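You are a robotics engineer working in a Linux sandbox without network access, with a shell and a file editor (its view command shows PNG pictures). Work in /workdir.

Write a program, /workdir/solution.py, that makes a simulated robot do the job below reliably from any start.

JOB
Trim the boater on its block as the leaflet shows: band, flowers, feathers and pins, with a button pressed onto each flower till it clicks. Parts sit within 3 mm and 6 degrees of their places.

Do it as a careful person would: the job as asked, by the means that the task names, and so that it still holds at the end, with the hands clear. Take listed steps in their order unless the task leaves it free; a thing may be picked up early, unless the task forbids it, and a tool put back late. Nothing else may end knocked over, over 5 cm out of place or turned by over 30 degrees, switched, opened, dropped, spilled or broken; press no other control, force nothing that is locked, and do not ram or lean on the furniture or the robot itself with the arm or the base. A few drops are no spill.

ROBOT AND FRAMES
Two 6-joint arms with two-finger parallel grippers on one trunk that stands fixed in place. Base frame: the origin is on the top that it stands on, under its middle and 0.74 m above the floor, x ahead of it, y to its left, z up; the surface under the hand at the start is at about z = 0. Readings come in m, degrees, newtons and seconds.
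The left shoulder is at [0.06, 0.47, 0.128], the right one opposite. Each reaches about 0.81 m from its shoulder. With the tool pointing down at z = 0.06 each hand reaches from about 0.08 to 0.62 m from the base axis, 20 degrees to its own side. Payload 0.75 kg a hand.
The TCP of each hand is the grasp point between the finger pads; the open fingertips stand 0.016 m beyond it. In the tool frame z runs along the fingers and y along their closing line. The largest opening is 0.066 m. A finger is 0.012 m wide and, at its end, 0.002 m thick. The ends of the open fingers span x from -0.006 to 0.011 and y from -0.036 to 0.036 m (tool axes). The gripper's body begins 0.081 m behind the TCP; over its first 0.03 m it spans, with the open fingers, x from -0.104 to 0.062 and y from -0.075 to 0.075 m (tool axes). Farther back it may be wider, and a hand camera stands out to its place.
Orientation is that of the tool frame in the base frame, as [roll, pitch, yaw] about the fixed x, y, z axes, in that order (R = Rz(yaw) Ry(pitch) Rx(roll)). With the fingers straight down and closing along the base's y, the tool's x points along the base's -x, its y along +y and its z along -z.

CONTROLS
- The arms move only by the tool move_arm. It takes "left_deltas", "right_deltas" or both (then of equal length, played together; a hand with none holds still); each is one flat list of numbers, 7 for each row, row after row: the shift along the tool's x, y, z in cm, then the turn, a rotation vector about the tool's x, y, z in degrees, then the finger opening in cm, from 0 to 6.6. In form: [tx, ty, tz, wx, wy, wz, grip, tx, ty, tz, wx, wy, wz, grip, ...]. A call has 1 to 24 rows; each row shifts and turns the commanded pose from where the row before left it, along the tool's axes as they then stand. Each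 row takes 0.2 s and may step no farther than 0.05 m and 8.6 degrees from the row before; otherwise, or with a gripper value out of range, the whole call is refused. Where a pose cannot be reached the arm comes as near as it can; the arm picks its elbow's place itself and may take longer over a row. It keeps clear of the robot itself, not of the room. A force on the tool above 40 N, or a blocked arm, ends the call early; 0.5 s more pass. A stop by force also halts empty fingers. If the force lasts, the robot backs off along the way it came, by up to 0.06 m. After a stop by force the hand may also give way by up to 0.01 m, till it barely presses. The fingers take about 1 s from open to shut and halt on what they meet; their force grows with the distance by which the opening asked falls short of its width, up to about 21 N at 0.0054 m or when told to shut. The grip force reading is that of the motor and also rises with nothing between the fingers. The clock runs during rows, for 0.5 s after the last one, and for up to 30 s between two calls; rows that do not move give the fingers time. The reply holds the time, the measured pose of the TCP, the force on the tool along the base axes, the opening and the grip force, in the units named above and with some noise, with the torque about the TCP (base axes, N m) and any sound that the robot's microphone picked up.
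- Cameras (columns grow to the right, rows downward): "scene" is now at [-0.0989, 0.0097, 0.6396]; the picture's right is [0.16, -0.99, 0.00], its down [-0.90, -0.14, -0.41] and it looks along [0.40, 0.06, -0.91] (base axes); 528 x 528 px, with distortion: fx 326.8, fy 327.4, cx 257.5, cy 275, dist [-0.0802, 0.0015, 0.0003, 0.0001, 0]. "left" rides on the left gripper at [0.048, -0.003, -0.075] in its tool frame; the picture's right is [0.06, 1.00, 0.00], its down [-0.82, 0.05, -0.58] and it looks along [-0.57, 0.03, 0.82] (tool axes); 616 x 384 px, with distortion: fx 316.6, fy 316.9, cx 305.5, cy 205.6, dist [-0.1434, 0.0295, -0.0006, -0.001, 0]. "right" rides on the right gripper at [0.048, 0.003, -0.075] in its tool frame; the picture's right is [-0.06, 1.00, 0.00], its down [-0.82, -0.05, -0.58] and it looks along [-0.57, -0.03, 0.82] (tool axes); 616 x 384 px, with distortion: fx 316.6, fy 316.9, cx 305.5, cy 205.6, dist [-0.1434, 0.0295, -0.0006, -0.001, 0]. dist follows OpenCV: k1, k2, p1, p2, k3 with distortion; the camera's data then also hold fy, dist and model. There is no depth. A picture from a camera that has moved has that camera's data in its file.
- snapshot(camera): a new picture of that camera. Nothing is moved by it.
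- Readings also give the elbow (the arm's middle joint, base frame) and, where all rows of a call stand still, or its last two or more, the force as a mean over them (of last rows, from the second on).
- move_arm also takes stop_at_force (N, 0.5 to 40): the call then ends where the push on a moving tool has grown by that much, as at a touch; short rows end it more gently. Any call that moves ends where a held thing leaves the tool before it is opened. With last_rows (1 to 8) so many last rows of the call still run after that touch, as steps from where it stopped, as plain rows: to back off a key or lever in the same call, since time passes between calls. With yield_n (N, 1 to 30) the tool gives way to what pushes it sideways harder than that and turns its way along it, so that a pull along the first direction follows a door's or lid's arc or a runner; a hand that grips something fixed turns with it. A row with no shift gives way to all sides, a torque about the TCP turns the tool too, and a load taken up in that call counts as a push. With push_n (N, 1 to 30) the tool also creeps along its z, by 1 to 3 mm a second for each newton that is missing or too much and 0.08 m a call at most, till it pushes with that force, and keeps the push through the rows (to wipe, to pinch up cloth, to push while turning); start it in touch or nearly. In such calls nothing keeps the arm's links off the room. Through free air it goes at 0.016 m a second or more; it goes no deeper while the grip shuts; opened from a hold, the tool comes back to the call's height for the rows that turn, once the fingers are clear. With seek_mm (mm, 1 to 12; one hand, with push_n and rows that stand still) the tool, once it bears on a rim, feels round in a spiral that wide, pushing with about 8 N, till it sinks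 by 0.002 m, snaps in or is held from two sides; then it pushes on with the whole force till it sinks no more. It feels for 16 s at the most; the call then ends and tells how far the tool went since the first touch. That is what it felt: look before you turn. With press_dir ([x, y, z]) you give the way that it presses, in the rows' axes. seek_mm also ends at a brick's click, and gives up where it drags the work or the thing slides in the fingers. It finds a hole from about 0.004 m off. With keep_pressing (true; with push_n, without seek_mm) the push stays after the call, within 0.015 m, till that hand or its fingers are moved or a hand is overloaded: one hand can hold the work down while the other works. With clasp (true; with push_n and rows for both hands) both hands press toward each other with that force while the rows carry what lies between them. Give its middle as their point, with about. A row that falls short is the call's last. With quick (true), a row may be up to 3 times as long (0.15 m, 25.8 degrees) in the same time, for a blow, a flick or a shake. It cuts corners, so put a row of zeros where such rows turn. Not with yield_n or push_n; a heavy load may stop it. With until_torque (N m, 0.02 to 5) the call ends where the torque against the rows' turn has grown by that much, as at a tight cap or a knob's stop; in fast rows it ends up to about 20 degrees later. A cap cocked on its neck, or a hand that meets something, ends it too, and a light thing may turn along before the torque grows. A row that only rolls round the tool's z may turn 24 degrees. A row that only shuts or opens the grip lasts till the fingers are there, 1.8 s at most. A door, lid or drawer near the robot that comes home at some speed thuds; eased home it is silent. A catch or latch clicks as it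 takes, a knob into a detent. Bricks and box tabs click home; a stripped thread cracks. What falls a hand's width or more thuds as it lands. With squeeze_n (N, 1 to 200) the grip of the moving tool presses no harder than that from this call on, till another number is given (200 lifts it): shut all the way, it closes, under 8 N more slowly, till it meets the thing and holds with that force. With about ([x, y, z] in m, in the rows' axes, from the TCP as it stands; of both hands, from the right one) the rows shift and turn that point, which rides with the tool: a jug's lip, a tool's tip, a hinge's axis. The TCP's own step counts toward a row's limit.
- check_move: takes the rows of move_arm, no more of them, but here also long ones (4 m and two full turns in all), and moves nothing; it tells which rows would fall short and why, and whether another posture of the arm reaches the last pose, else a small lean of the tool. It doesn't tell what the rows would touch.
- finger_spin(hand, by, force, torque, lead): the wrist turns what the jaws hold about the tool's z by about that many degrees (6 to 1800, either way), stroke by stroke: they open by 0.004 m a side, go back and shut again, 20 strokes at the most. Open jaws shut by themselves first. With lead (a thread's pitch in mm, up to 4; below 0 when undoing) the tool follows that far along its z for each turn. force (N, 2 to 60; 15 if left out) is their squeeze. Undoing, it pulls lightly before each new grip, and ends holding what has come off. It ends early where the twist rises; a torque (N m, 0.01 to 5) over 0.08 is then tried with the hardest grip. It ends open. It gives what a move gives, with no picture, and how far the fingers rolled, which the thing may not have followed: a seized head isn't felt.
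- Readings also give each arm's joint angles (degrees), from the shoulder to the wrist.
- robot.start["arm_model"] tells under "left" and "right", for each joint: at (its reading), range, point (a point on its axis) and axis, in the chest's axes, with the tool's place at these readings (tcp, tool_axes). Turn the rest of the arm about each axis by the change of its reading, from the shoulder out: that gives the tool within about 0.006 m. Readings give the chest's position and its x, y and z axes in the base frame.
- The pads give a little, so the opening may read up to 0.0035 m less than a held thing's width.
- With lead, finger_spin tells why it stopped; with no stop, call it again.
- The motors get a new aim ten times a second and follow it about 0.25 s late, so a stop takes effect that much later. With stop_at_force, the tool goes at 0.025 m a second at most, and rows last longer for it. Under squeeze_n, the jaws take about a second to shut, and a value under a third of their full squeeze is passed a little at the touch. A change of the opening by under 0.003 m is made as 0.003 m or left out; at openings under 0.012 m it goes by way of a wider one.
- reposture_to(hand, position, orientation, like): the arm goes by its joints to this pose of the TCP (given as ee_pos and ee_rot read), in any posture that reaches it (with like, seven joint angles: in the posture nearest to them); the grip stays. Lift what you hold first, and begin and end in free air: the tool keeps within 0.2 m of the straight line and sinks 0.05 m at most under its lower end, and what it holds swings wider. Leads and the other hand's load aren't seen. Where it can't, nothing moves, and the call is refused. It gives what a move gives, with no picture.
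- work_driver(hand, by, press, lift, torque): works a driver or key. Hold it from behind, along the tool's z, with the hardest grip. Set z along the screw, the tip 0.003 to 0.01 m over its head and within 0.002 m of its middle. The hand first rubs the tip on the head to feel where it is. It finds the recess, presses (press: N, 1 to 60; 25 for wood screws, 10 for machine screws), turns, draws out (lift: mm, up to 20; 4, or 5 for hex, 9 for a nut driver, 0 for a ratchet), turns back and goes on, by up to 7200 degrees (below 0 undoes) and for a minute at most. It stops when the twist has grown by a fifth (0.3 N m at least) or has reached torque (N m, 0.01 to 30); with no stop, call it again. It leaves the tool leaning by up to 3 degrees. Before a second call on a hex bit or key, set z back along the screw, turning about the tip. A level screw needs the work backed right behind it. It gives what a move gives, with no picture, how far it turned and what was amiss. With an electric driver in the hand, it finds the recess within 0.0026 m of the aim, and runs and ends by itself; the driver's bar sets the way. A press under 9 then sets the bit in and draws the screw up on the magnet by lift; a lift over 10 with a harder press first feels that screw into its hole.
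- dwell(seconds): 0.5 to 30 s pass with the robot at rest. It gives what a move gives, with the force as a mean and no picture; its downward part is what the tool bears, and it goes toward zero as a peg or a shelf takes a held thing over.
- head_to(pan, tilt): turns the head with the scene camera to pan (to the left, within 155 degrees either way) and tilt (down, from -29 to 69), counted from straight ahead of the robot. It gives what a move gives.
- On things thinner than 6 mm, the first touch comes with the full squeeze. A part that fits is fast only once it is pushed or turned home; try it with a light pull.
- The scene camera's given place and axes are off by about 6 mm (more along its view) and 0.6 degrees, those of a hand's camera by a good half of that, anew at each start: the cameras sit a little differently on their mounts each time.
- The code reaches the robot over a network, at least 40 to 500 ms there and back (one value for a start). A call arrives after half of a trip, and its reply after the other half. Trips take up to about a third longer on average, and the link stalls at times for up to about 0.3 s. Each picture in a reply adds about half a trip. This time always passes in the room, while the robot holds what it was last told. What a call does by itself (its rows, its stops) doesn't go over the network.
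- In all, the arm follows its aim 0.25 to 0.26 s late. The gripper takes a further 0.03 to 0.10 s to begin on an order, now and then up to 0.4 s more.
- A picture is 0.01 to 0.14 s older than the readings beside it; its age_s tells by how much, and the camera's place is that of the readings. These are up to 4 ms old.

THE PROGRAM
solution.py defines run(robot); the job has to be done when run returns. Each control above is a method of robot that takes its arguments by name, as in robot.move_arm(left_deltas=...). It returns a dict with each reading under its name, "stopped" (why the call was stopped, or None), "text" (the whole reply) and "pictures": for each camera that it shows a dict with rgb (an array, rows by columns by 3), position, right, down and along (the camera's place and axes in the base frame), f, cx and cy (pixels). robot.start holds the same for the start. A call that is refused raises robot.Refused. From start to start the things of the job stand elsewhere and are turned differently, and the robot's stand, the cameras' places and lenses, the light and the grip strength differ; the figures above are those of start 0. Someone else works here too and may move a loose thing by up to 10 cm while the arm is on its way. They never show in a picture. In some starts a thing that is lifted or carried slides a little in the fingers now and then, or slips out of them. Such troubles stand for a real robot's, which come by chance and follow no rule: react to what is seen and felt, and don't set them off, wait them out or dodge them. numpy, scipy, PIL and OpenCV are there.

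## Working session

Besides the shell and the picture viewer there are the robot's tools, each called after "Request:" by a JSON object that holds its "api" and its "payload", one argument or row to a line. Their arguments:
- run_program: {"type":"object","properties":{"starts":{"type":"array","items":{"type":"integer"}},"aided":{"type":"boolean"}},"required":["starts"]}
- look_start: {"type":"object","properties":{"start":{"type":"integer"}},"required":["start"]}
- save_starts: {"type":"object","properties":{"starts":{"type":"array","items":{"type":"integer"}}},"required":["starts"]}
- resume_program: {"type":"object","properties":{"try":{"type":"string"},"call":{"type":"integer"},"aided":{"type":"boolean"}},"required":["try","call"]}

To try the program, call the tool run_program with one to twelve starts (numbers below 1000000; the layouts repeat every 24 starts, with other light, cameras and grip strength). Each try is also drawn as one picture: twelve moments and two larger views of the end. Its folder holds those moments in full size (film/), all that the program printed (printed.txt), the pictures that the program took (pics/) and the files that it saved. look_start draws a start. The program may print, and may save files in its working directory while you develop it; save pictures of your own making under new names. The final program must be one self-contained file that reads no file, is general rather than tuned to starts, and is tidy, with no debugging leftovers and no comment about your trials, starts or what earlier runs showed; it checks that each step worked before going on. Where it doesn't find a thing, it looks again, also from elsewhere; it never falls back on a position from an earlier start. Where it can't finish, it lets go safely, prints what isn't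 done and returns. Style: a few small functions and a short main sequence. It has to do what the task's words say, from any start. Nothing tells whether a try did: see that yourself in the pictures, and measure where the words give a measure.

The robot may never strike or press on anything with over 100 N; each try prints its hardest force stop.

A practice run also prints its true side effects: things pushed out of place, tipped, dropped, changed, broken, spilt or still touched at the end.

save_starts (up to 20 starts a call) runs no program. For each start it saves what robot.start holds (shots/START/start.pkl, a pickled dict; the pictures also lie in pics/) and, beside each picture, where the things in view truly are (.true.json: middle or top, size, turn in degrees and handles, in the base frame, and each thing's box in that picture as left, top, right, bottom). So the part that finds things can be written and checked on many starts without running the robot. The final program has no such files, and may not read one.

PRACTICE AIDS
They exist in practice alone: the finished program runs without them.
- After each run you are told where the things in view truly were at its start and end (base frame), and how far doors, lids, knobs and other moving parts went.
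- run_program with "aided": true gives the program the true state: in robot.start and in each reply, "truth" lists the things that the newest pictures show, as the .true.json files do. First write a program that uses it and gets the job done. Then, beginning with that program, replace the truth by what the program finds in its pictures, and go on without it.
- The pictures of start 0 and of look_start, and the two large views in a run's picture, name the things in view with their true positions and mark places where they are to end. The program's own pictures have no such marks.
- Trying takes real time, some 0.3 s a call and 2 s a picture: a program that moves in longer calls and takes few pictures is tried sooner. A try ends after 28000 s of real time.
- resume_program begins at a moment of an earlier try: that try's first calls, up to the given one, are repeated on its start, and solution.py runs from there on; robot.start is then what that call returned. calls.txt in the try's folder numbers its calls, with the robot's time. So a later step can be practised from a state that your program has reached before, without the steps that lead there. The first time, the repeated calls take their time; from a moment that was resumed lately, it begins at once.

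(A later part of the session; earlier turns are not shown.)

```bash
cd /workdir && cat src/h_work.py
```

```text
# ---------------------------------------------------------------- looking

IN_HAND = np.array([1.5, 0.5, 1.5, 2, 4, 2])      # spread of a part's pose about the pads
SLIDE = np.array([5, 0.5, 5, 2, 10, 2])           # what it may slide on the way
NUDGE = (0.7, 0.7, 0.1, 0.1, 0.1, 1)              # what a touch may move the hat and its band
SIGHT = PADS @ turn('y', -28)                     # its z is the camera's line of sight to the pads


def survey(cell, view):
    """Search a view for whatever is not located. The head's view renews what lies on the table."""
    search, hat, holder = Survey(cell, view), cell['hat'], cell['holder']
    loose = [t for t in cell.things.values() if isinstance(t, Part) and t.kind.search and not t.carrier]
    if view.camera is None:
        for thing in [part for part in loose if not part.known] + [holder]:
            thing.forget()
        if not hat.located() or cell.see(view, hat) < 0.5:
            hat.forget()
    for thing, find in ((hat, search.hat), (holder, search.holder)):
        if not thing.located():
            find(thing)
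    if hat.located():
        for easel in [t for t in cell.things.values() if t.shape is EASEL and cell.room is None]:
            search.easel(easel)
        for part in loose:
            if not part.located():
                part.kind.search(search, part)
        if view.camera is None:
            cell.room = search.room()


def all_views(cell):
    """Views of the table: from the head, then from the hands, round the hat and farther out."""
    for pan in (0, 35, -35, 0):
        yield cell.snapshot(pan)
    for radius, tilt in ((130, 30), (280, 0)) if cell['hat'].located() else ():
        for angle in (180, 240, 290, 340, 120, 70, 20):
            point = place(cell['hat'].pose() @ turn('z', angle) @ shift(radius))
            try:
                yield view_from(cell.arms, point, 260, angle + 180, tilt)
            except Trouble:
                continue


def find(thing):
    for view in all_views(thing.cell):
        survey(thing.cell, view)
        if isinstance(thing, Part) and thing.lost is not None:
            trace(view, thing)
        if thing.located():
            return
    raise Trouble(f'the {thing.name} is not to be seen')


def calibrate(arm):
    """Learn an arm's errors from its camera's views of the hat and of its own fingertips, which are
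    surest to be found when they are close together."""
    cell, hat, side = arm.cell, arm.cell['hat'], SIDE[arm.side]
    for yaw, tilt, distance, opening in ((-50, 15, 300, 26), (10, 10, 270, 50), (-100, 30, 250, 66)):
        view = view_from([arm], place(hat.pose()) + (0, 0, 35), distance, yaw * side, tilt, opening)
        covers, view.covers = view.covers, []
        fit(cell.belief, view, finger_shape(arm.width), arm.pose, 0.6)
        view.covers = covers
        cell.see(view, hat, 0.6)


def see_hat(view, part):
    """Find the hat by its brim and bare pegs, then by the other parts on it, the plainest first."""
    cell, hat = part.cell, part.cell['hat']
    hat.shape = hat_shape(peg for colour, peg in PEGS.items() if cell[f'{colour} flower'].carrier is not hat)
    marks = [t for t in cell.things.values() if t.carrier is hat and t is not part and t.kind.period]
    marks.sort(key=lambda t: (t is cell['band'], norm(view.project([place(t.pose())]) - view.size * (0.5, 0.3))))
    return max(cell.see(view, thing, 0.55) for thing in [hat] + marks)


def take_bearings(arm, part):
    """A picture, in which the hat and the other parts on it are found; say how well they showed."""
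    view = arm.snapshot()
    return view, see_hat(view, part)


def glance(arm, part, least=0.45):
    """Refine the belief with a picture of a part; say if it showed."""
    return arm.cell.see(take_bearings(arm, part)[0], part, least) >= least


def check_hold(arm, part):
    """See how a part sits in the fingers, as it may have slid; say if the hat showed too."""
    if not holds(arm, part.grip):
        raise Trouble(f'the {part.name} has slipped')
    if part.grip.lean or part.kind.tip and not part.grip.sets:
        return False
    belief, (view, bearings) = part.belief, take_bearings(arm, part)
    view.pose = lambda: arm.pose() @ SIGHT @ from_step(belief['illusion']) @ inv(SIGHT) @ arm.mount()

    def refit(sigma, keep, least):
        belief.fade('illusion', (0, 0, part.kind.illusion, 5 * part.slim, 5 * part.slim, 0))
        before = belief.mean.copy(), belief.cov.copy()
        belief.fade(part.name, part.spread(sigma), keep)
        share = arm.cell.see(view, part, least)
        if share < least:
            belief.mean, belief.cov = before
        return share

    share = refit(IN_HAND, 0.7, 0.7)
    clearly = max(0.6, share + 0.15)
    if share < 0.7 and not (part.grip.sets and refit(SLIDE, 0, clearly) >= clearly):
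        refit(IN_HAND, 0.7, 0.45)
    return bearings > 0.4


def check_colour(view, flower):
    """Sunlight bleaches the pale flowers, so from the head one may have been taken for another."""
    search, top = Survey(flower.cell, view), apply(flower.pose(), FLOWER_FACE)
    shares = {flower.cell[f'{colour} flower']: search.share(search.like(colour, 0), top) for colour in PEGS}
    other = max(shares, key=shares.get)
    if shares[other] > 2 * shares[flower] + 0.1 and not other.carrier:
        other.put(flower.pose(), standing(3, 3))
        other.known = True
        raise Gone(flower)


def first_look(arm, part):
    """Make sure of a part, and of what stands close by it, before reaching for it."""
    cell, view = arm.cell, arm.snapshot()
    see_hat(view, part)
    if part.carrier is cell['holder']:
        cell.see(view, part.carrier, 0.55)
    if not part.stands():
        share = cell.see(view, part)
    else:
        yaws = {360: (-12, -6, 0, 6, 12), 60: (0, 20, 40), 0: (0,)}[part.kind.period]
        share = cell.match(view, part, part.pose() @ turn('z', yaws), standing(5, 20 / len(yaws)))
    if share < 0.5:
        raise Gone(part)
    if part.kind is KINDS['flower'] and part.stands():
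        check_colour(view, part)
    for other in cell.things.values():
        if isinstance(other, Part) and other is not part and other.located() and not other.carrier:
            if norm(place(other.pose() - part.pose())) < 90:
                cell.see(view, other, 0.6)


def at_rest(view, part, least):
    """Find a part near where it was let go; say if it showed. A feather may lean to its curved side,
    and a flower may have spun."""
    T, seat, shares = part.spot if part.carrier is part.seat else part.local(), part.carrier, []
    guesses = (T @ turn('x', (0, -4.3)) if part.kind is KINDS['feather'] else
               T @ turn('z', range(-24, 30, 12)) if part.kind is KINDS['flower'] else [T])
    for guess in guesses:
        part.rest(guess, seat)
        shares.append(part.cell.see(view, part, 2))
    part.rest(guesses[np.argmax(shares)], seat)
    return part.cell.see(view, part, least) >= least


def views_of(part, arms):
    """Close views of a part, from one side after another."""
    cell, middle = part.cell, apply(part.pose(), part.cloud).mean(0) if not part.carrier else place(part.pose())
    inward = np.degrees(np.arctan2(*(place(cell['hat'].pose()) - middle)[1::-1]))
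    (yaw, distance), eyes = (-40, 270) if part is cell['band'] else (inward / 4, 190), []
    nudged(cell)
    for aside in (0, 50, -50):
        view = view_from(arms, middle, distance, yaw + aside, 30, shunned=eyes)
        eyes.append(place(view.pose()))
        see_hat(view, part)
        yield view


def examine(part):
    """Find out from three sides how a part lies that has gone astray."""
    views, arms, T = [part.cell.snapshot()] if part.shape is BAND else [], list(part.cell.arms), part.pose()
    for view in views_of(part, arms):
        view.pose, arms[:] = view.pose().copy, [view.camera]
        views.append(view)
    part.forget()
    share, found = identify(views, part, T)
    part.put(found, part.spread(np.array([2, 2, 2, 3, 3, 3])))
    if share < 0.55:
        part.put(T, SLIDE)
        raise Gone(part)
    if part.stands():
        part.put(shift(*found[:2, 3]) @ turn('z', heading(found)), standing(2, 3))
    part.seen = True


def inspect(part):
    """Make sure of a part on the hat or in the holder."""
    cell = part.cell
    for view in views_of(part, cell.arms):
        if part.carrier is cell['holder']:
            cell.match(view, part.carrier, part.carrier.pose() @ turn('z', (0, -4, 4)), standing(5, 3))
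        part.seen = at_rest(view, part, 0.6)
        if part.seen:
            return
    raise Gone(part)


class Gone(Trouble):
    """A part is not where it was believed to be."""

    def __init__(self, part):
        super().__init__(f'the {part.name} is not where it was')
        holder = part.cell['holder']
        part.cell.doubts.append(part.mark(part.pose()))
        if part.carrier is part.seat or part.troubles > 1:
            part.stray()
        (holder if part.carrier is holder and part.troubles < 3 else part).forget()


# ---------------------------------------------------------------- handling

def holds(arm, grip):
    return 0.45 * grip.width < arm.width + 1 < grip.width + 5


def back_off(arm, way=STANDOFF):
    arm.line(arm.pose() @ shift(0, 0, -10), 4, rest=0, push=0)
    arm.line(arm.pose() @ shift(0, 0, 10 - way), 15)


def close_on(arm, part, grip, tool, pose=None):
    """From the standoff, bring the fingers round a part, or round another pose of it, and shut them."""
    def target(back=0):
        return (pose or part.pose)() @ tool @ shift(0, 0, -back)

    arm.line(target(24), 12)
    if not glance(arm, part, 0.35) and not pose:
        back_off(arm)
        raise Gone(part)
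    there = arm.descend(target(), within=0.8, along=target()[:3, 2]) < 4
    if there:
        arm.grip(0, squeeze_n=grip.squeeze)
    if not (there and holds(arm, grip)):
        arm.grip(grip.opening)
        back_off(arm)
        raise Trouble(f'the fingers missed the {part.name}')
    held = inv(arm.pose()) @ target() @ inv(grip.tool)
    held[1, 3] -= (held @ grip.tool @ PADS)[1, 3]
    part.grip, part.fumbled = grip, False
    part.put(held, part.spread(IN_HAND), arm, PADS)


def pick(part):
    rest, seen = onward(part, ways_to_set(part)), None
    for _ in range(3):
        _, arm, grip, tool = choose_grip(part, rest)
        standoff = part.pose() @ tool @ shift(0, 0, -STANDOFF)
        if arm is seen and norm(to_step(inv(arm.pose()) @ standoff)) < 25:
            break
        arm.other().park()
        arm.opening = grip.opening
        arm.travel(standoff)
        first_look(arm, part)
        seen = arm
    arm.opening, seated = grip.opening, part.carrier
    close_on(arm, part, grip, tool)
    if seated:
        arm.line(shift(0, 0, part.kind.entry + 5) @ arm.pose(), 4, push=0)
        arm.line(shift(0, 0, 30) @ arm.pose())
    else:
        back_off(arm)
    check_hold(arm, part)


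def lower(arm, part, goal, entry, drop):
    """Bring a held part to `drop` above goal(); it slips into something for the last `entry` millimetres.
    If it lands on the rim, it is lifted and tried a little aside."""
    def tool(height, aside=(0, 0)):
        T = shift(0, 0, height) @ goal() @ inv(part.local())
        sight = turn('z', heading(T @ SIGHT @ turn('y', -90)))
        return shift(*sight[:2, :2] @ aside) @ T

    def reach(height, within, stride=6, patience=20):
        tip = apply(part.local(), [(0, 0, part.kind.tip)])[0]
        left = arm.descend(tool(height, aside), tip, within, 2 if height > drop else 1.2, stride, patience=patience)
        if height < entry:
            nudged(part.cell)
        look(height)
        return left < 4

    def look(height):
        if not check_hold(arm, part) and height > entry > 0:
            find(part.cell['hat'])
            raise Trouble('the hat was not where it was believed')

    arm.other().park()
    arm.travel(tool(entry + 35))
    nudged(part.cell)
    look(entry + 35)
    stages = [height for height in (22, 8) if drop + 3 < height < entry - 10] + [drop]
    for *aside, patience in part.kind.tries:
        reach(entry + 11, 2, 12)
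        arrived = reach(entry + 4, 0.5) and all(reach(height, 1.2, 6, patience) for height in stages)
        off = place(part.pose() - goal())
        if not entry or arrived and off[2] < drop + 3.5 and (norm(off[:2]) < 4 or part.kind.tip):
            return
        arm.line(shift(0, 0, max(tool(entry + 18)[2, 3] - arm.pose()[2, 3], 5)) @ arm.pose(), 4, push=0)
        check_hold(arm, part)
    part.fumbled = not part.kind.tip
    raise Trouble(f'the {part.name} does not go home')


def nudged(cell):
    for name in ('hat', 'band'):
        cell.belief.loosen(name, NUDGE)


def let_go(arm, part, T, seat):
    """Ease the fingers off a part that should now come to the pose T on its seat, and check it."""
    if part.grip.squeeze > 4:
        arm.grip(0, squeeze_n=2)
    arm.grip(min(part.grip.opening, arm.width + 12))
    part.rest(T, seat)
    part.settings, part.seen = part.settings + (seat is part.seat), False
    nudged(part.cell)
    back_off(arm, 60)
    part.seen = at_rest(take_bearings(arm, part)[0], part, 0.5)


def straighten(part):
    """Line up a part that is twisted or leans in its place. A pinch where it should be does that,
    but a flower is taken as it lies and turned on its peg."""
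    flower = part.kind is KINDS['flower']
    start = part.pose if flower else part.goal
    ways = ways_to_hold(part, np.array([[start()], [part.goal()]]), 1, part.cell.arms, part.kind.rights)
    _, arm, grip, tool = cheapest(ways, f'straighten the {part.name}')
    arm.other().park()
    arm.opening = grip.opening
    arm.travel(start() @ tool @ shift(0, 0, -STANDOFF))
    glance(arm, part)
    close_on(arm, part, grip, tool, start)
    if flower:
        for _ in range(2):
            check_hold(arm, part)
            arm.line(part.goal() @ tool @ inv(part.local() @ grip.tool), 2, push=0)
    elif grip.sets:
        arm.line(shift(0, 0, 2) @ arm.pose(), 2, push=0)
        check_hold(arm, part)
        arm.descend(part.goal() @ inv(part.local()), place(part.local()), 0.5, 1.5)
    let_go(arm, part, part.spot, part.seat)


def hand_over(giver, part):
    giver.other().park()
    _, taker, grip, meeting = choose_meeting(giver, part)
    giver.travel(meeting @ inv(part.local()))
    check_hold(giver, part)
    taker.opening = grip.opening
    taker.travel(part.pose() @ grip.tool @ shift(0, 0, -STANDOFF))
    if not glance(taker, part):
        part.belief.loosen(part.name, SLIDE)
        if not glance(taker, part):
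            raise Trouble(f'the {taker.side} hand does not see the {part.name}')
    close_on(taker, part, grip, grip.tool)
    giver.grip(giver.width + 20)
    back_off(giver)


def set_down(arm, part):
    spot = choose_relay(arm, part)
    lower(arm, part, lambda: spot, 0, 1.5)
    let_go(arm, part, spot, None)
    part.seen &= not part.grip.lean


def deliver(part):
    """Put a held part in its place, or pass it on toward a better grip."""
    arm, settings = part.holder(), ways_to_set(part)
    way, least = next((way, least) for way, least in zip(settings, onward(part, settings))
                      if way.arm is arm and way.grip is part.grip)
    if way.cost <= min(least + 2, HOPELESS) and not part.fumbled:
        spot = part.spot @ way.tool @ inv(part.grip.tool)
        lower(arm, part, lambda: part.seat.pose() @ spot, part.kind.entry, part.kind.drop)
        let_go(arm, part, spot, part.seat)
    elif part.kind.tip and not part.grip.lean:
        hand_over(arm, part)
    else:
        set_down(arm, part)


def press(button):
    """Bear down on a button with the shut fingertips, harder and harder, till it clicks."""
    cell, choices = button.cell, []
    tips = shift(3, 0, 16)
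    tilts = np.repeat((0, 12, 24), 12)
    tools = np.array([hand_pose((0, 0, BUTTON_TOP), 30 * k, tilt) @ inv(tips) for k, tilt in enumerate(tilts)])
    for arm in cell.arms:
        poses = np.array([shift(0, 0, height) @ button.goal() @ tools for height in (0, 40)])
        costs = strain(arm, poses, 0, cell.bodies(*cell.arms, button)).max(0) + tilts / 8
        choices.append(Choice(costs.min(), arm, None, tools[costs.argmin()]))
    _, arm, _, tool = cheapest(choices, f'press the {button.name}')
    arm.other().park()
    arm.opening = 0
    arm.travel(shift(0, 0, 30) @ button.goal() @ tool)
    arm.grip(0, squeeze_n=200)
    glance(arm, button)
    arm.descend(shift(0, 0, 3) @ button.goal() @ tool, place(tips))
    start, clicks = arm.aim(button.goal() @ tool), cell.clicks
    for force in range(5, 46, 5):
        arm.follow([start], push=force)
        if cell.clicks > clicks:
            break
    arm.line(shift(0, 0, 40) @ arm.pose(), 5, push=0)
    nudged(cell)
    if cell.clicks == clicks:
        raise Trouble(f'the {button.name} did not click')


# ---------------------------------------------------------------- the job

def recover(part):
    """After a trouble: note if a part was lost, trust it no more unseen, and get the hands clear."""
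    arm = part.holder()
    if arm:
        arm.grip(0, squeeze_n=part.grip.squeeze)
    if arm and not holds(arm, part.grip):
        part.stray()
        if norm(place(part.pose() - part.goal())) < 70:
            part.rest(part.spot, part.seat)
        else:
            part.forget()
    elif part.located() and not part.carrier:
        if part.troubles > 1:
            part.cell.doubts += [place(part.pose())] * (part.lost is None)
            part.stray()
        part.forget()
    part.seen = False
    for arm in part.cell.arms:
        if arm.pose()[2, 3] < 150:
            arm.line(shift(0, 0, min(170 - arm.pose()[2, 3], 90)) @ arm.pose(), 6, push=0)


def next_step(part, clicked):
    """What brings a part nearer to being attached, or None if it is."""
    if not part.cell['hat'].located():
        return lambda part: find(part.cell['hat'])
    if part.holder():
        return deliver
    if clicked:
        return None
    if not part.located():
        return find
    if not part.seen and (part.carrier or part.lost is not None):
        return inspect if part.carrier else examine
    if not part.sits():
        return straighten if part.kind.rights and part.sits(10, 45) else pick
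    return press if part.base else None


def attach(part):
    """Bring a part to its place from wherever it is; say whether that worked."""
    clicks, failed, part.seen = part.cell.clicks, False, False
    for attempt in range(40):
        try:
            if failed:
                recover(part)
            if part.base and (failed or not attempt) and not part.holder() and not attach(part.base):
                break
            step, failed = next_step(part, part.base and part.cell.clicks > clicks), False
            if step is None:
                return True
            step(part)
        except (Trouble, part.cell.robot.Refused) as trouble:
            print(f'{trouble}; trying again')
            part.troubles, failed = part.troubles + 1, True
            if part.troubles > 7:
                break
    return False


def withdraw(arm):
    """Leave what a hand still holds on the table, and get the hand clear."""
    with suppress(Trouble, arm.cell.robot.Refused):
        if arm.load():
            set_down(arm, arm.load())
    with suppress(Trouble, arm.cell.robot.Refused):
        arm.opening = arm.opening if arm.load() else 66
        arm.park()


def run(robot):
    cell = Cell(robot)
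    parts = leaflet(cell)
    try:
        find(cell['hat'])
        for arm in cell.arms[::-1]:
            calibrate(arm)
        survey(cell, cell.snapshot())
        while parts and attach(parts[0]):
            parts.pop(0)
    except (Trouble, robot.Refused) as trouble:
        print(trouble)
    for arm in cell.arms:
        withdraw(arm)
    undone = [part.name for part in parts] or ['a button has popped off'] * (cell.clicks < len(PEGS))
    print('Not done: ' + ', '.join(dict.fromkeys(undone)) if undone else 'The boater is trimmed.')
```

```bash
cd /workdir && cat src/d_arm.py
```

```text
# ---------------------------------------------------------------- things and arms

class Trouble(Exception):
    """A step did not work out; it may be tried again."""


FAR = 60.0


def gaps_to(bodies, points):
    """Distance, up to FAR, from points to the nearest of these pairs of pose and solids."""
    flat = points.reshape(-1, 3)
    gaps, squares = np.full(len(flat), FAR), (flat * flat).sum(1)
    for T, pieces in bodies:
        for solid in pieces:
            middle = apply(T, [solid.middle])[0]
            near = np.flatnonzero(squares - flat @ (2 * middle) < (solid.radius + FAR) ** 2 - middle @ middle)
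            if len(near):
                gaps[near] = np.minimum(gaps[near], solid.distance(apply(inv(T), flat[near])))
    return gaps.reshape(points.shape[:-1])


def hides(bodies, view, points):
    """Which of these points of the camera's frame lie behind the bodies."""
    rays = -points / norm(points, axis=1, keepdims=True)
    along = points[:, None] + np.r_[2:30:2, 30:160:6][:, None] * rays[:, None]
    return (gaps_to(bodies, apply(view.pose(), along)) < -0.7).any(1)


def hand_bodies(T, width):
    return [(T, HAND_SOLIDS)] + [(T @ F, FINGER_SOLIDS) for F in finger_frames(width)]


def hand_points(width):
    return np.vstack(HOUSING + both_fingers(FINGER, width))


class Thing:
    """Something with a believed pose: on the table, or riding on a carrier (an arm or a thing)."""

    def __init__(self, cell, name, shape, pieces):
        self.cell, self.belief, self.name, self.shape, self.solids = cell, cell.belief, name, shape, pieces
        self.cloud = np.vstack([s.points[::1 + len(s.points) // 40] for s in pieces])
        self.carrier = self.pivot = self.offset = None
        cell.things[name] = self

    def put(self, T, sigma, carrier=None, pivot=None):
        """Believe it at T in the carrier's frame, give or take sigma about a pivot."""
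        self.carrier, self.pivot = carrier, T if pivot is None else pivot
        self.offset = inv(self.pivot) @ T
        self.belief.fade(self.name, sigma)

    def forget(self):
        self.carrier = self.pivot = None

    def located(self):
        return self.pivot is not None and (not isinstance(self.carrier, Thing) or self.carrier.located())

    def local(self):
        return self.pivot @ from_step(self.belief[self.name]) @ self.offset

    def pose(self):
        return self.carrier.pose() @ self.local() if self.carrier else self.local()

    def look(self, eye):
        """Its shape as it shows from that point of its own frame."""
        return self.shape


FRICTION = np.array([0.08, 0.65, 0.38, 0.1, 0.1, 0.1])      # how far each joint trails its command
STIFFNESS = np.array([43, 280, 230, 10, 37, 10]) * 17.45    # N mm per degree
PLAY = (0.5,) * 3 + (0.1,) * 3                              # what the model of an arm's errors leaves over


class Arm:
    """Moves the true tool pose: it undoes the believed errors of the readings and joint friction."""

    def __init__(self, cell, side):
        self.cell, self.belief, self.side = cell, cell.belief, side
        self.belief.fade(side, (2,) * 6 + (6,) * 3 + (3.5,) * 3 + (0.4,) * 3)
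        self.belief.fade(side + ' play', PLAY)
        self.q = None
        self.read()
        self.command, self.opening = links(side, self.q)[1], 66.0
        self.drag, self.sag = np.zeros(6), np.zeros(6)

    def read(self):
        reply = self.cell.reply
        T = shift(*np.multiply(reply[self.side + '_ee_pos'], 1000))
        T[:3, :3] = Rotation.from_euler('xyz', reply[self.side + '_ee_rot'], degrees=True).as_matrix()
        q = joints(self.side, T)
        if self.q is not None:
            self.belief.fade(self.side + ' play', PLAY, np.exp(-norm(q - self.q) / 40))
        self.q, self.width = q, 1000 * reply[self.side + '_gripper_width']

    def pose(self, q=None):
        error = self.belief[self.side]
        tool = links(self.side, (self.q if q is None else q) + error[:6])[1]
        return shift(*error[6:9]) @ tool @ from_step(self.belief[self.side + ' play'])

    def aim(self, T):
        """The joint readings at which the tool truly has the pose T."""
        error = self.belief[self.side]
        return joints(self.side, shift(*-error[6:9]) @ T @ from_step(-self.belief[self.side + ' play'])) - error[:6]

    def mount(self):
        s = SIDE[self.side]
        return (shift(48, -3 * s, -74.7) @ turn('z', 90 - 3.45 * s) @ turn('x', -35.1)
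                @ from_step(self.belief[self.side][9:]))

    def other(self):
        return next(arm for arm in self.cell.arms if arm is not self)

    def load(self):
        return next((t for t in self.cell.things.values() if t.carrier is self), None)

    def bodies(self):
        elbow = links(self.side, self.q)[0]
        return hand_bodies(self.pose(), self.width) + [(elbow, FOREARM_SOLIDS),
                                                       (elbow @ turn('y', 90 - self.q[2]), UPPER_ARM_SOLIDS)]

    def snapshot(self):
        picture = self.cell.robot.snapshot(camera=self.side)['pictures'][self.side]
        fingers = both_fingers(FINGER_TIP, self.width) + both_fingers(FINGER_ROOT, self.width)
        return View(self, picture, lambda: self.pose() @ self.mount(), [apply(inv(self.mount()), p) for p in fingers])

    def send(self, poses, **options):
        """Command these poses, in rows that the robot accepts; return why it stopped, if it did."""
        rows = []
        for T in poses:
            whole = to_step(inv(self.command) @ T)
            for left in range(int(max(norm(whole[:3]) / 48, norm(whole[3:]) / 8.3)) + 1, 0, -1):
                step = to_step(inv(self.command) @ T) / left
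                self.command = self.command @ from_step(step)
                rows.append([*step[:3] / 10, *step[3:], self.opening / 10])
        for first in range(0, len(rows), 24):
            deltas = [float(v) for row in rows[first:first + 24] for v in row]
            self.cell.note(self.cell.robot.move_arm(**{self.side + '_deltas': deltas}, **options))
            if self.cell.reply['stopped']:
                self.command, self.drag, self.sag = links(self.side, self.q)[1], np.zeros(6), np.zeros(6)
                return self.cell.reply['stopped']
            if any('out of reach' in key for key in self.cell.reply):
                self.rejoin()
                return 'a pose was out of reach'

    def rejoin(self):
        """A row that falls short leaves the commanded pose unknown, so set it anew where the arm is."""
        self.command, self.drag, self.sag = shift(0, 0, 4) @ links(self.side, self.q)[1], np.zeros(6), np.zeros(6)
        angles = Rotation.from_matrix(self.command[:3, :3]).as_euler('xyz', degrees=True)
        self.cell.note(self.cell.robot.reposture_to(
            hand=self.side, position=(place(self.command) / 1000).tolist(), orientation=angles.tolist(),
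            like=list(self.cell.reply[self.side + '_joint angles'])))

    def follow(self, path, push=None, rest=2):
        """Take the joints along a path. In free air, learn from where they come to rest; in touch,
        bear down with `push` newtons."""
        poses, before = [], self.q
        tips = place(self.pose(self.q + np.vstack([np.zeros(6), np.eye(6)])) @ PADS)
        strain = (push or 0) * np.degrees(tips[0, 2] - tips[1:, 2]) / STIFFNESS
        for q in path:
            self.drag = np.clip(self.drag + (q - before) / 0.2, -1, 1)
            command = q + self.sag + self.drag * FRICTION + strain
            poses.append(links(self.side, np.clip(command, *JOINT_STOPS.T))[1])
            before = q
        stop = self.send(poses + poses[-1:] * rest)
        if stop:
            raise Trouble(f'the {self.side} arm was stopped: {stop}')
        if push is None:
            self.sag = np.clip(self.sag + before - self.q, -3, 3)

    def line(self, T, pace=10, **options):
        """Move straight to T, by `pace` millimetres a row."""
        start = self.pose()
        step = to_step(inv(start) @ T)
        count = int(max(norm(step[:3]) / pace, norm(step[3:]) / 4)) + 1
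        self.follow([self.aim(start @ from_step(step * (k + 1) / count)) for k in range(count)], **options)

    def descend(self, T, tip=place(PADS), within=0.6, slack=0.8, stride=8, along=(0, 0, -1), patience=20):
        """Come to T along a downward direction, with the point `tip` of the tool on course. If
        something holds it back by more than `patience`, return the height that is left."""
        goal, along, owed, sag = apply(T, [tip])[0], np.divide(along, -along[2]), 0.0, self.sag
        for _ in range(45):
            at = apply(self.pose(), [tip])[0]
            height = at[2] - goal[2]
            aside = norm((goal - max(height, 0) * along - at)[:2])
            if height < slack and (aside < within or height < -4):
                break
            drop = 0 if height < slack else min(max(height / 2, 3.5), height, stride)
            course = goal - max(height - drop, 0) * along
            askew, slanted = to_step(T @ inv(self.pose()))[3:], T[2, 2] > -0.7
            if aside > 4 or drop > 6 or slanted and norm(askew) > 2.5:
                self.line(shift(*course - goal) @ T, 8)
            else:
                self.steer(at, course, drop * along, 0 if slanted else askew[2])
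            owed = max(0, owed + drop + apply(self.pose(), [tip])[0, 2] - at[2])
            within += 0.1 * (not drop)
            if owed > min(patience, 6 + drop) or (owed > 3 and self.cell.reply[self.side + '_wrist_force'][2] > 15):
                self.sag = sag
                self.line(self.pose(), push=0)
                break
            sag = self.sag if owed < 1 else sag
        return apply(self.pose(), [tip])[0, 2] - goal[2]

    def steer(self, at, course, sink, yaw):
        """Sink a little, and swing the point that is `at` onto its course. The heavy joints stick
        and slip, so they only ever sink, and the swing is left to the wrist."""
        now = self.pose()
        wrist = apply(now, [(0, 0, -HAND)])[0]
        error = course - at - sink - np.cross([0, 0, np.radians(yaw)], at - wrist)
        swing = np.degrees([-error[1], error[0]]) / min((at - wrist)[2], -100)
        self.drag[1:3] *= 1 if sink.any() else 0.7
        self.line(shift(*wrist + sink) @ from_step(0.85 * np.r_[0, 0, 0, swing, yaw]) @ shift(*-wrist) @ now, 3)

    def grip(self, opening, **options):
        self.opening = float(np.clip(opening, 0, 66))
        self.send([self.command] * 5, **options)

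    def points(self, path, width, load=()):
        """For each set of joint angles, points of the hand with its load, and of the forearm's axis."""
        return (apply(self.pose(path), np.vstack([hand_points(width), *load])),
                apply(links(self.side, path)[0], [[x, 0, 0] for x in range(0, 301, 50)]))

    def travel(self, T, gap=20):
        """Go to T through free air, by the joints."""
        held = self.load()
        bodies, load = self.cell.bodies(self, held), [apply(held.local(), held.cloud)] if held else []

        def clearance(path):
            hand, forearm = self.points(path, max(self.width, self.opening), load)
            return np.hstack([gaps_to(bodies, hand), hand[..., 2] - 10, gaps_to(bodies, forearm) - 35]).min(1)

        start, goal = self.q, self.aim(T)
        ends, best, corners = clearance(np.array([start, goal])) - 2, -np.inf, None
        if joint_margin(goal) < -3 or ends[1] < -6:
            raise Trouble(f'the {self.side} arm cannot get there')
        for vias in self.detours(start, goal):
            way = [start, *vias, goal]
            path = np.vstack([self.leg(a, b) for a, b in zip(way, way[1:])])
            along = np.cumsum(norm(np.diff(place(self.pose(np.vstack([start, path]))), axis=0), axis=1))
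            slack = np.clip(np.minimum(along, along[-1] - along) / 70 - 0.5, 0, 1)
            least = np.minimum(np.interp(along, (0, along[-1]), ends) if along[-1] < 70 else
                               np.where(along < along[-1] / 2, *ends), gap)
            spare = (clearance(path) - least - slack * (gap - least)).min()
            if spare > best:
                best, corners = spare, way
            if best > -1:
                break
        if best < -gap / 2:
            raise Trouble(f'the {self.side} arm finds no free way')
        for a, b in zip(corners, corners[1:]):
            path, self.sag = np.vstack([a, self.leg(a, b, 32, 7)]), np.zeros(6)
            self.follow([*path[1:-1], *(b + share * (path[-2] - b) for share in (0.4, 0.12, 0))], rest=3)
        if norm(place(T - self.pose())) > 20:
            raise Trouble(f'the {self.side} arm did not get there')

    def leg(self, a, b, pace=15, swing=5):
        """Joint angles from a to b, so close that the tool steps no farther than pace and swing."""
        poses = links(self.side, np.linspace(a, b, 9))[1]
        steps = np.array([to_step(T) for T in inv(poses[:-1]) @ poses[1:]])
        count = int(8 * max(norm(steps[:, :3], axis=1).max() / pace, norm(steps[:, 3:], axis=1).max() / swing)) + 1
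        return np.linspace(a, b, count + 1)[1:]

    def detours(self, start, goal):
        """Ever wider ways between two postures: straight, over the top, then at random."""
        yield []
        for height in (110, 150, 190, 230):
            yield [self.raised(q, height) for q in (start, goal)]
        for spread in np.linspace(0.2, 1, 60):
            height, back = rng.uniform(100, 260), rng.uniform(0, 0.25) * spread
            middle = start + rng.uniform(0.2, 0.8) * (goal - start) + spread * rng.normal(0, (20, 15, 15, 10, 10, 30))
            yield [self.raised(q, height, back) for q in (start, middle, goal)]

    def raised(self, q, height, back=0.0):
        """A posture with the tool at least that high, drawn in by a share `back` or as the reach demands."""
        T = self.pose(q)
        T[2, 3] = max(T[2, 3], height)
        inward = (place(shoulder(self.side)) - place(T)) * [1, 1, 0]
        options = [self.aim(shift(*share * inward) @ T) for share in back + np.arange(0, 0.4, 0.04)]
        best = next((o for o in options if o[2] > 25), options[-1])
        best[3:] += 360 * np.round((q - best)[3:] / 360)
        return np.clip(best, *JOINT_RANGE.T)

    def park(self):
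        home = hand_pose((200, 490 * SIDE[self.side], 260), 0)
        if norm(place(home - self.pose())) > 30:
            self.travel(home)


class Cell:
    """The robot, its two arms and what is known of the things on the table."""

    def __init__(self, robot):
        self.robot, self.reply, self.belief, self.things = robot, robot.start, Belief(), {}
        self.belief.fade('scene', (5, 5, 8, 0.6, 0.6, 0.6))
        self.arms = [Arm(self, side) for side in SIDE]
        self.room, self.doubts, self.clicks = None, [], 0

    def __getitem__(self, name):
        return self.things[name]

    def note(self, reply):
        self.reply = reply
        heard = str(reply.get('heard'))
        self.clicks += heard.count('snap') + heard.count('click') - heard.count('pop')
        for arm in self.arms:
            arm.read()

    def bodies(self, *skip):
        """Poses and solids of the stand, the things and the arms."""
        return ([(np.eye(4), STAND_SOLIDS)]
                + [(t.pose(), t.solids) for t in self.things.values() if t.located() and t not in skip]
                + [body for arm in self.arms if arm not in skip for body in arm.bodies()])

    def snapshot(self, pan=0, tilt=60):
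        """A picture from the head, with both arms out of the way."""
        for arm in self.arms:
            arm.park()
        if norm(np.subtract(self.reply['head pan, tilt'], (pan, tilt))) > 1:
            self.note(self.robot.head_to(pan=pan, tilt=tilt))
        return self.head_view(self.robot.snapshot(camera='scene')['pictures']['scene'])

    def head_view(self, picture):
        T = shift(*np.multiply(picture['position'], 1000))
        T[:3, :3] = np.transpose([picture['right'], picture['down'], picture['along']])
        return View(None, picture, lambda: T @ from_step(self.belief['scene']))

    def see(self, view, thing, least=0.5):
        """Refine the belief with what a view shows of a thing; return the share that was found."""
        shape = thing.look(place(inv(thing.pose()) @ view.pose()))
        return fit(self.belief, view, shape, thing.pose, least, partial(hides, self.bodies(thing, view.camera), view))

    def match(self, view, thing, guesses, sigma, least=0.5, carrier=None):
        """Put a thing at the guessed pose from which it fits the view best; return the share found."""
        shares = []
        for T in guesses if len(guesses) > 1 else ():
            thing.put(T, sigma, carrier)
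            shares.append(self.see(view, thing, 2))
        thing.put(guesses[np.argmax(shares or [0])], sigma, carrier)
        return self.see(view, thing, least)
```

```bash
cd /workdir && cat dev/j6.py && cat dev/hook.py
```

```text
def run(robot):
    import pickle
    R=np.random.default_rng(int(robot.start['pictures']['scene']['rgb'].sum()%100000))
    cell = Cell(robot);parts = leaflet(cell);find(cell['hat'])
    for arm in cell.arms[::-1]: calibrate(arm)
    survey(cell, cell.snapshot())
    for p in parts[:6]:
        if not attach(p): return print('FAILED',p.name)
    NAMES=('boater','band','red felt','yellow felt','pink felt','blue felt');DATA=[]
    def state():
        out=np.full((6,5),np.nan)
        for k,key in enumerate(NAMES):
            for t in cell.reply['truth']:
                if key in t['name']: out[k]=np.r_[np.multiply(t['centre'],1e3),t['yaw'],t['tilt']]
        return out
    def do(name,f,*a,**k):
        try: f(*a,**k);stop=False
        except Trouble: stop=True
        row['steps'].append(dict(name=name,state=state(),w=arm.width,pose=arm.pose(),F=cell.reply[arm.side+'_wrist_force'],g=cell.reply[arm.side+'_grip_force'],stop=stop))
    PR=[];button=parts[5];arm=min(cell.arms,key=lambda a:a.pose()[2,3]);glance(arm,button);top=arm.pose()
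    tip=place(shift(3,0,16));over=shift(*(place(button.goal())+(0,0,BUTTON_TOP)-apply(top,[tip])[0]))@top
    robot.snapshot(camera='scene')
    for n in range(NP):
        row=dict(k=2,side=arm.side,steps=[],how=R.choice(['stairs','pulse','pulse','hold']));PR.append(row)
        do('down',arm.descend,shift(0,0,3)@over,tip,within=1.5);q=arm.aim(over);up=arm.aim(shift(0,0,8)@over)
        if row['how']=='stairs':
            for f in range(5,26,5): do('p%d'%f,arm.follow,[q],push=f)
        if row['how']=='hold':
            do('p',arm.follow,[q],push=15);do('h',arm.follow,[q],push=15,rest=23);do('h',arm.follow,[q],push=15,rest=23)
        if row['how']=='pulse':
            def pulse():
                poses=[];send=arm.send;arm.send=lambda p,**k:poses.extend(p)
                arm.follow([q],push=25,rest=2);arm.follow([q],push=0,rest=0);arm.send=send
                if send(poses): raise Trouble('stop')
            do('pulse',pulse)
        do('up',arm.line,shift(0,0,8)@over,push=0);c=state()
        if c[0,2]>56.5 or norm((c-PR[0]['steps'][0]['state'])[2,:2])>6: print('press jolt');break
    pickle.dump(PR,open('press.pk','wb'));arm.line(shift(0,0,50)@arm.pose(),push=0);nudged(cell)
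    try:
      for idx in 1+R.permutation(3):
        part=parts[1+idx];k=2+idx
        ways=ways_to_hold(part, part.goal(), 1, cell.arms, part.kind.rights)
        _, arm, grip, tool = cheapest(ways,'x')
        arm.other().park();arm.opening=54;arm.travel(part.goal()@tool@shift(0,0,-STANDOFF));glance(arm,part)
        arm.line(part.goal()@tool@shift(0,0,-24));glance(arm,part);low=part.goal()@tool
        arm.descend(low,within=.6,along=low[:3,2]);robot.snapshot(camera='scene');arm.grip(54);s0=state()
        if np.isnan(s0[k,0]): back_off(arm);continue
        for n in range(N):
            row=dict(k=k,side=arm.side,steps=[],lift=R.choice(LIFTS),sq=R.choice(SQS),lat=R.choice(LATS),ang=R.uniform(0,360),how=R.choice(HOWS));DATA.append(row)
            here=shift(*(state()-s0)[k,:2]*.7)@low
            do('down',arm.descend,here,within=.7,slack=.6)
            do('shut',arm.grip,0,squeeze_n=float(row['sq']))
            if arm.width<25: break
            P=shift(*R.normal(0,.4,2))@arm.pose();do('lift',arm.line,shift(0,0,28)@P,6,push=0)
            do('aim',arm.descend,shift(0,0,23.3)@P,within=.5,slack=2,stride=6)
            do('sink',arm.descend,shift(0,0,row['lift'])@P,within=1.2,slack=1.2,stride=6)
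            do('open',arm.grip,min(54,arm.width+12));c=state()
            if abs(c[k,2]-31)>1.5 or norm((c-s0)[k,:2])>6.5: break
        arm.grip(54);do('back',back_off,arm);row['steps'].pop();c=state()
        if c[0,2]>56.5: print('hat lifted');break
    except Trouble as t: print(t)
    pickle.dump(DATA,open('data.pk','wb'));print(len(DATA),'cycles')
NP=60;N=22;LIFTS=(17,19);SQS=(3,);LATS=(0,);HOWS=('one',)

# ======== development hooks
import pickle, os, sys, time as _time, traceback
np.set_printoptions(precision=1, suppress=True, linewidth=200)
LOG=[];SHOTS=[];SPY=None;CELL=None
def say(*a): LOG.append('[%d] '%SPY.n+' '.join(str(x) for x in a))
_print=print
def print(*a): say('PRINT',*a);_print('[%d]'%SPY.n,*a)
class Spy:
    def __init__(s, robot): s.r=robot; s.start=robot.start; s.Refused=robot.Refused; s.log=[]; s.n=0; s.hat=None; s.truth=robot.start.get('truth'); s.last=robot.start
    def __getattr__(s, name):
        f=getattr(s.r,name)
        def call(**kw):
            out=f(**kw); s.n+=1
            if out.get('truth'):
                s.truth=out['truth'];s.hat=([t for t in s.truth if 'boater' in t['name']] or [s.hat])[0]
                if s.hat and s.hat not in s.truth: s.truth=s.truth+[s.hat]
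            if 'time' in out: s.last=out
            s.log.append((s.n,name,kw,{k:v for k,v in out.items() if k not in ('pictures','text')}))
            extra=[l for l in out['text'].split('\n') if not l.startswith(('time','left','right','chest','head','taken','truth','stops so far'))]+[k+': '+str(v) for k,v in out.items() if 'out of reach' in k]
            if out.get('stopped') or (extra and name!='check_move' and name!='snapshot'): say('  !!',name,(out.get('stopped') or '')[:90] or ' | '.join(extra)[:200])
            return out
        return call
def true(t):
    key={'hat':'boater'}.get(t.name,t.name.replace(' flower',' felt') if t.name.endswith('flower') else t.name if 'feather' in t.name else t.name.split()[-1])
    c=[x for x in SPY.truth or [] if (key in x['name'] if key!='pin' else 'hat pin' in x['name'])]
    if t.located(): c.sort(key=lambda x:norm(np.array(x['centre'])*1e3-place(t.pose())))
    return (np.array(c[0]['centre'])*1e3,c[0]['yaw'],c[0]['tilt']) if c else ()
def where(t):
    if not t.located(): return t.name+' ?'
    T=t.pose();return '%s %s yaw %.1f tilt %.1f'%(t.name,place(T),heading(T),np.degrees(np.arccos(min(T[2,2],1))))+(' TRUE %s %s %s'%true(t) if true(t) else '')
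def shot(v):
    SHOTS.append(dict(n=SPY.n,side=v.camera.side if v.camera else 'scene',fits=[],cam=v.pose(),covers=v.covers,focus=v.focus,middle=v.middle,dist=v.dist,poses={t.name:t.pose() for t in CELL.things.values() if t.located()},jpg=cv2.imencode('.jpg',v.rgb.astype(np.uint8),[1,97,cv2.IMWRITE_JPEG_SAMPLING_FACTOR,cv2.IMWRITE_JPEG_SAMPLING_FACTOR_444])[1]));v.shot=SHOTS[-1];return v
def wrap_(owner,name,after):
    f=getattr(owner,name) if owner else globals().get(name)
    if f is None: return
    def g(*a,**k):
        out=f(*a,**k);after(out,*a,**k);return out
    setattr(owner,name,g) if owner else globals().__setitem__(name,g)
wrap_(Arm,'snapshot',lambda v,*a:shot(v));wrap_(Cell,'head_view',lambda v,*a:shot(v))
def _cell(out,c,r):
    global CELL;CELL=c
wrap_(Cell,'__init__',_cell)
_fit=fit
def fit(belief,view,shape,pose,least=0.5,hidden=None):
    T0=inv(view.pose())@pose(); s=_fit(belief,view,shape,pose,least,hidden)
    if hasattr(view,'shot') and least<2:
        view.shot['fits'].append(dict(shape=[tuple(l) for l in shape],before=T0,after=inv(view.pose())@pose(),share=s,least=least,world=pose())); view.shot['cam']=view.pose()
    return s
def fits():
    return ' '.join('%.2f(%.1f)'%(f['share'],norm(place(f['after']-f['before']))) for f in SHOTS[-1]['fits'])
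gi=lambda p,g:[k for k,x in enumerate(p.kind.grips+p.kind.rescues) if x is g][0]
wrap_(None,'survey',lambda o,c,v:say('survey',*[t.name.split()[0][:3]+t.name.split()[-1][0]+('(%d,%d)'%tuple(t.pose()[:2,3]) if t.located() else '?') for t in c.things.values() if not t.carrier]))
wrap_(None,'calibrate',lambda o,a:say('calibrated',a.side,[' '.join('%.2f'%f['share'] for f in s['fits']) for s in SHOTS[-3:]],a.belief[a.side]))
wrap_(None,'glance',lambda o,a,p,*r:say('   glance',a.side[0],fits(),where(p)))
wrap_(None,'check_hold',lambda o,a,p:say('   hold',a.side[0],fits(),where(p),'| in hand',to_step(p.grip.tool@p.local()),'w%.1f'%a.width))
wrap_(None,'at_rest',lambda o,v,p,l:say('   rest',fits(),where(p),'off',to_step(inv(p.goal())@p.pose()) if p.carrier and p.seat.located() else ''))
wrap_(None,'examine',lambda o,p:say(' EXAMINED',where(p)))
wrap_(None,'find_patch',lambda o,v,p,*r:say('  patch',len(v),o))
wrap_(None,'trace',lambda o,v,p:say('  trace',where(p)))
wrap_(None,'identify',lambda o,v,p,pt:say('  recognised %.2f'%o[0],place(o[1]),'tilt %d'%np.degrees(np.arccos(np.clip(o[1][2,2],-1,1)))))
wrap_(None,'inspect',lambda o,p:say(' inspected',p.name,p.sits()))
wrap_(None,'straighten',lambda o,p:say(' straightened',p.name,p.sits()))
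wrap_(None,'first_look',lambda o,a,p:say('   first',a.side[0],fits(),where(p)))
wrap_(None,'choose_grip',lambda o,p,r:say('GRIP',p.name,o.arm.side,gi(p,o.grip),'%.1f'%o.cost))
wrap_(None,'choose_meeting',lambda o,a,p:say(' meeting',gi(p,o.grip),'%.1f'%o.cost,place(o.tool),heading(o.tool)))
wrap_(None,'choose_relay',lambda o,a,p:say(' relay',place(o)))
wrap_(None,'close_on',lambda o,a,p,*r:say(' closed %.1f'%a.width,to_step(p.grip.tool@p.local())))
wrap_(Arm,'descend',lambda o,a,T,*r,**k:say('   descend left %.1f'%o,to_step(inv(T)@a.pose()),SPY.last[a.side+'_wrist_force']))
wrap_(None,'let_go',lambda o,a,p,*r:say(' let go','hat',*true(CELL['hat']),'band',*true(CELL['band'])))
_cc=check_colour
def check_colour(view,f):
    s=Survey(f.cell,view);top=apply(f.pose(), FLOWER_FACE)
    say('   colour',f.name,*['%s %.2f'%(c,s.share(s.like(c,0),top)) for c in PEGS]);_cc(view,f)
wrap_(None,'press',lambda o,p:say(' pressed'))
def judge():
    hat=true(CELL['hat'])
    if not hat: return
    H=shift(*hat[0][:2])@turn('z',hat[1]+90);out=['hat yaw %d'%(hat[1]+90)]
    MID={'band':(4.4,0,13),'flower':(0,0,5.5),'button':(0,0,7),'pin':(0,0,10.3),'feather':(0,1.4,41.5)}
    for p in CELL.things.values():
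        if isinstance(p,Part) and p.grip and true(p):
            G=H@(p.spot if p.seat is CELL['hat'] else CELL['band'].spot@p.spot);c,yaw,tilt=true(p)
            d=c-apply(G,[MID[p.name.split()[-1]]])[0];y=wrap(yaw-heading(G),p.kind.period) if p.kind.period else 0
            out.append('%s%s %.0f,%.0f,%.0f y%.0f t%d%s'%(p.name[0],p.name.split()[-1][:2],*d,y,tilt,' BAD' if norm(d)>3 or np.hypot(y,tilt)>6 else ''))
    print(' | '.join(out))
_run=run
def run(robot):
    global SPY;SPY=spy=Spy(robot);t0=_time.process_time()
    try:
        _run(spy)
        if spy.truth: CELL.snapshot();judge()
    except Exception: print(traceback.format_exc()[-1200:])
    print('calls',spy.n,'pictures',len(SHOTS),'time',spy.last['time'],'cpu %.0f'%(_time.process_time()-t0),'MB',__import__('resource').getrusage(0).ru_maxrss//1024)
    pickle.dump(dict(log=spy.log,shots=SHOTS,start={k:v for k,v in robot.start.items() if k!='pictures'}),open('dump.pk','wb'));open('log.txt','w').write('\n'.join(LOG)+'\n')
```

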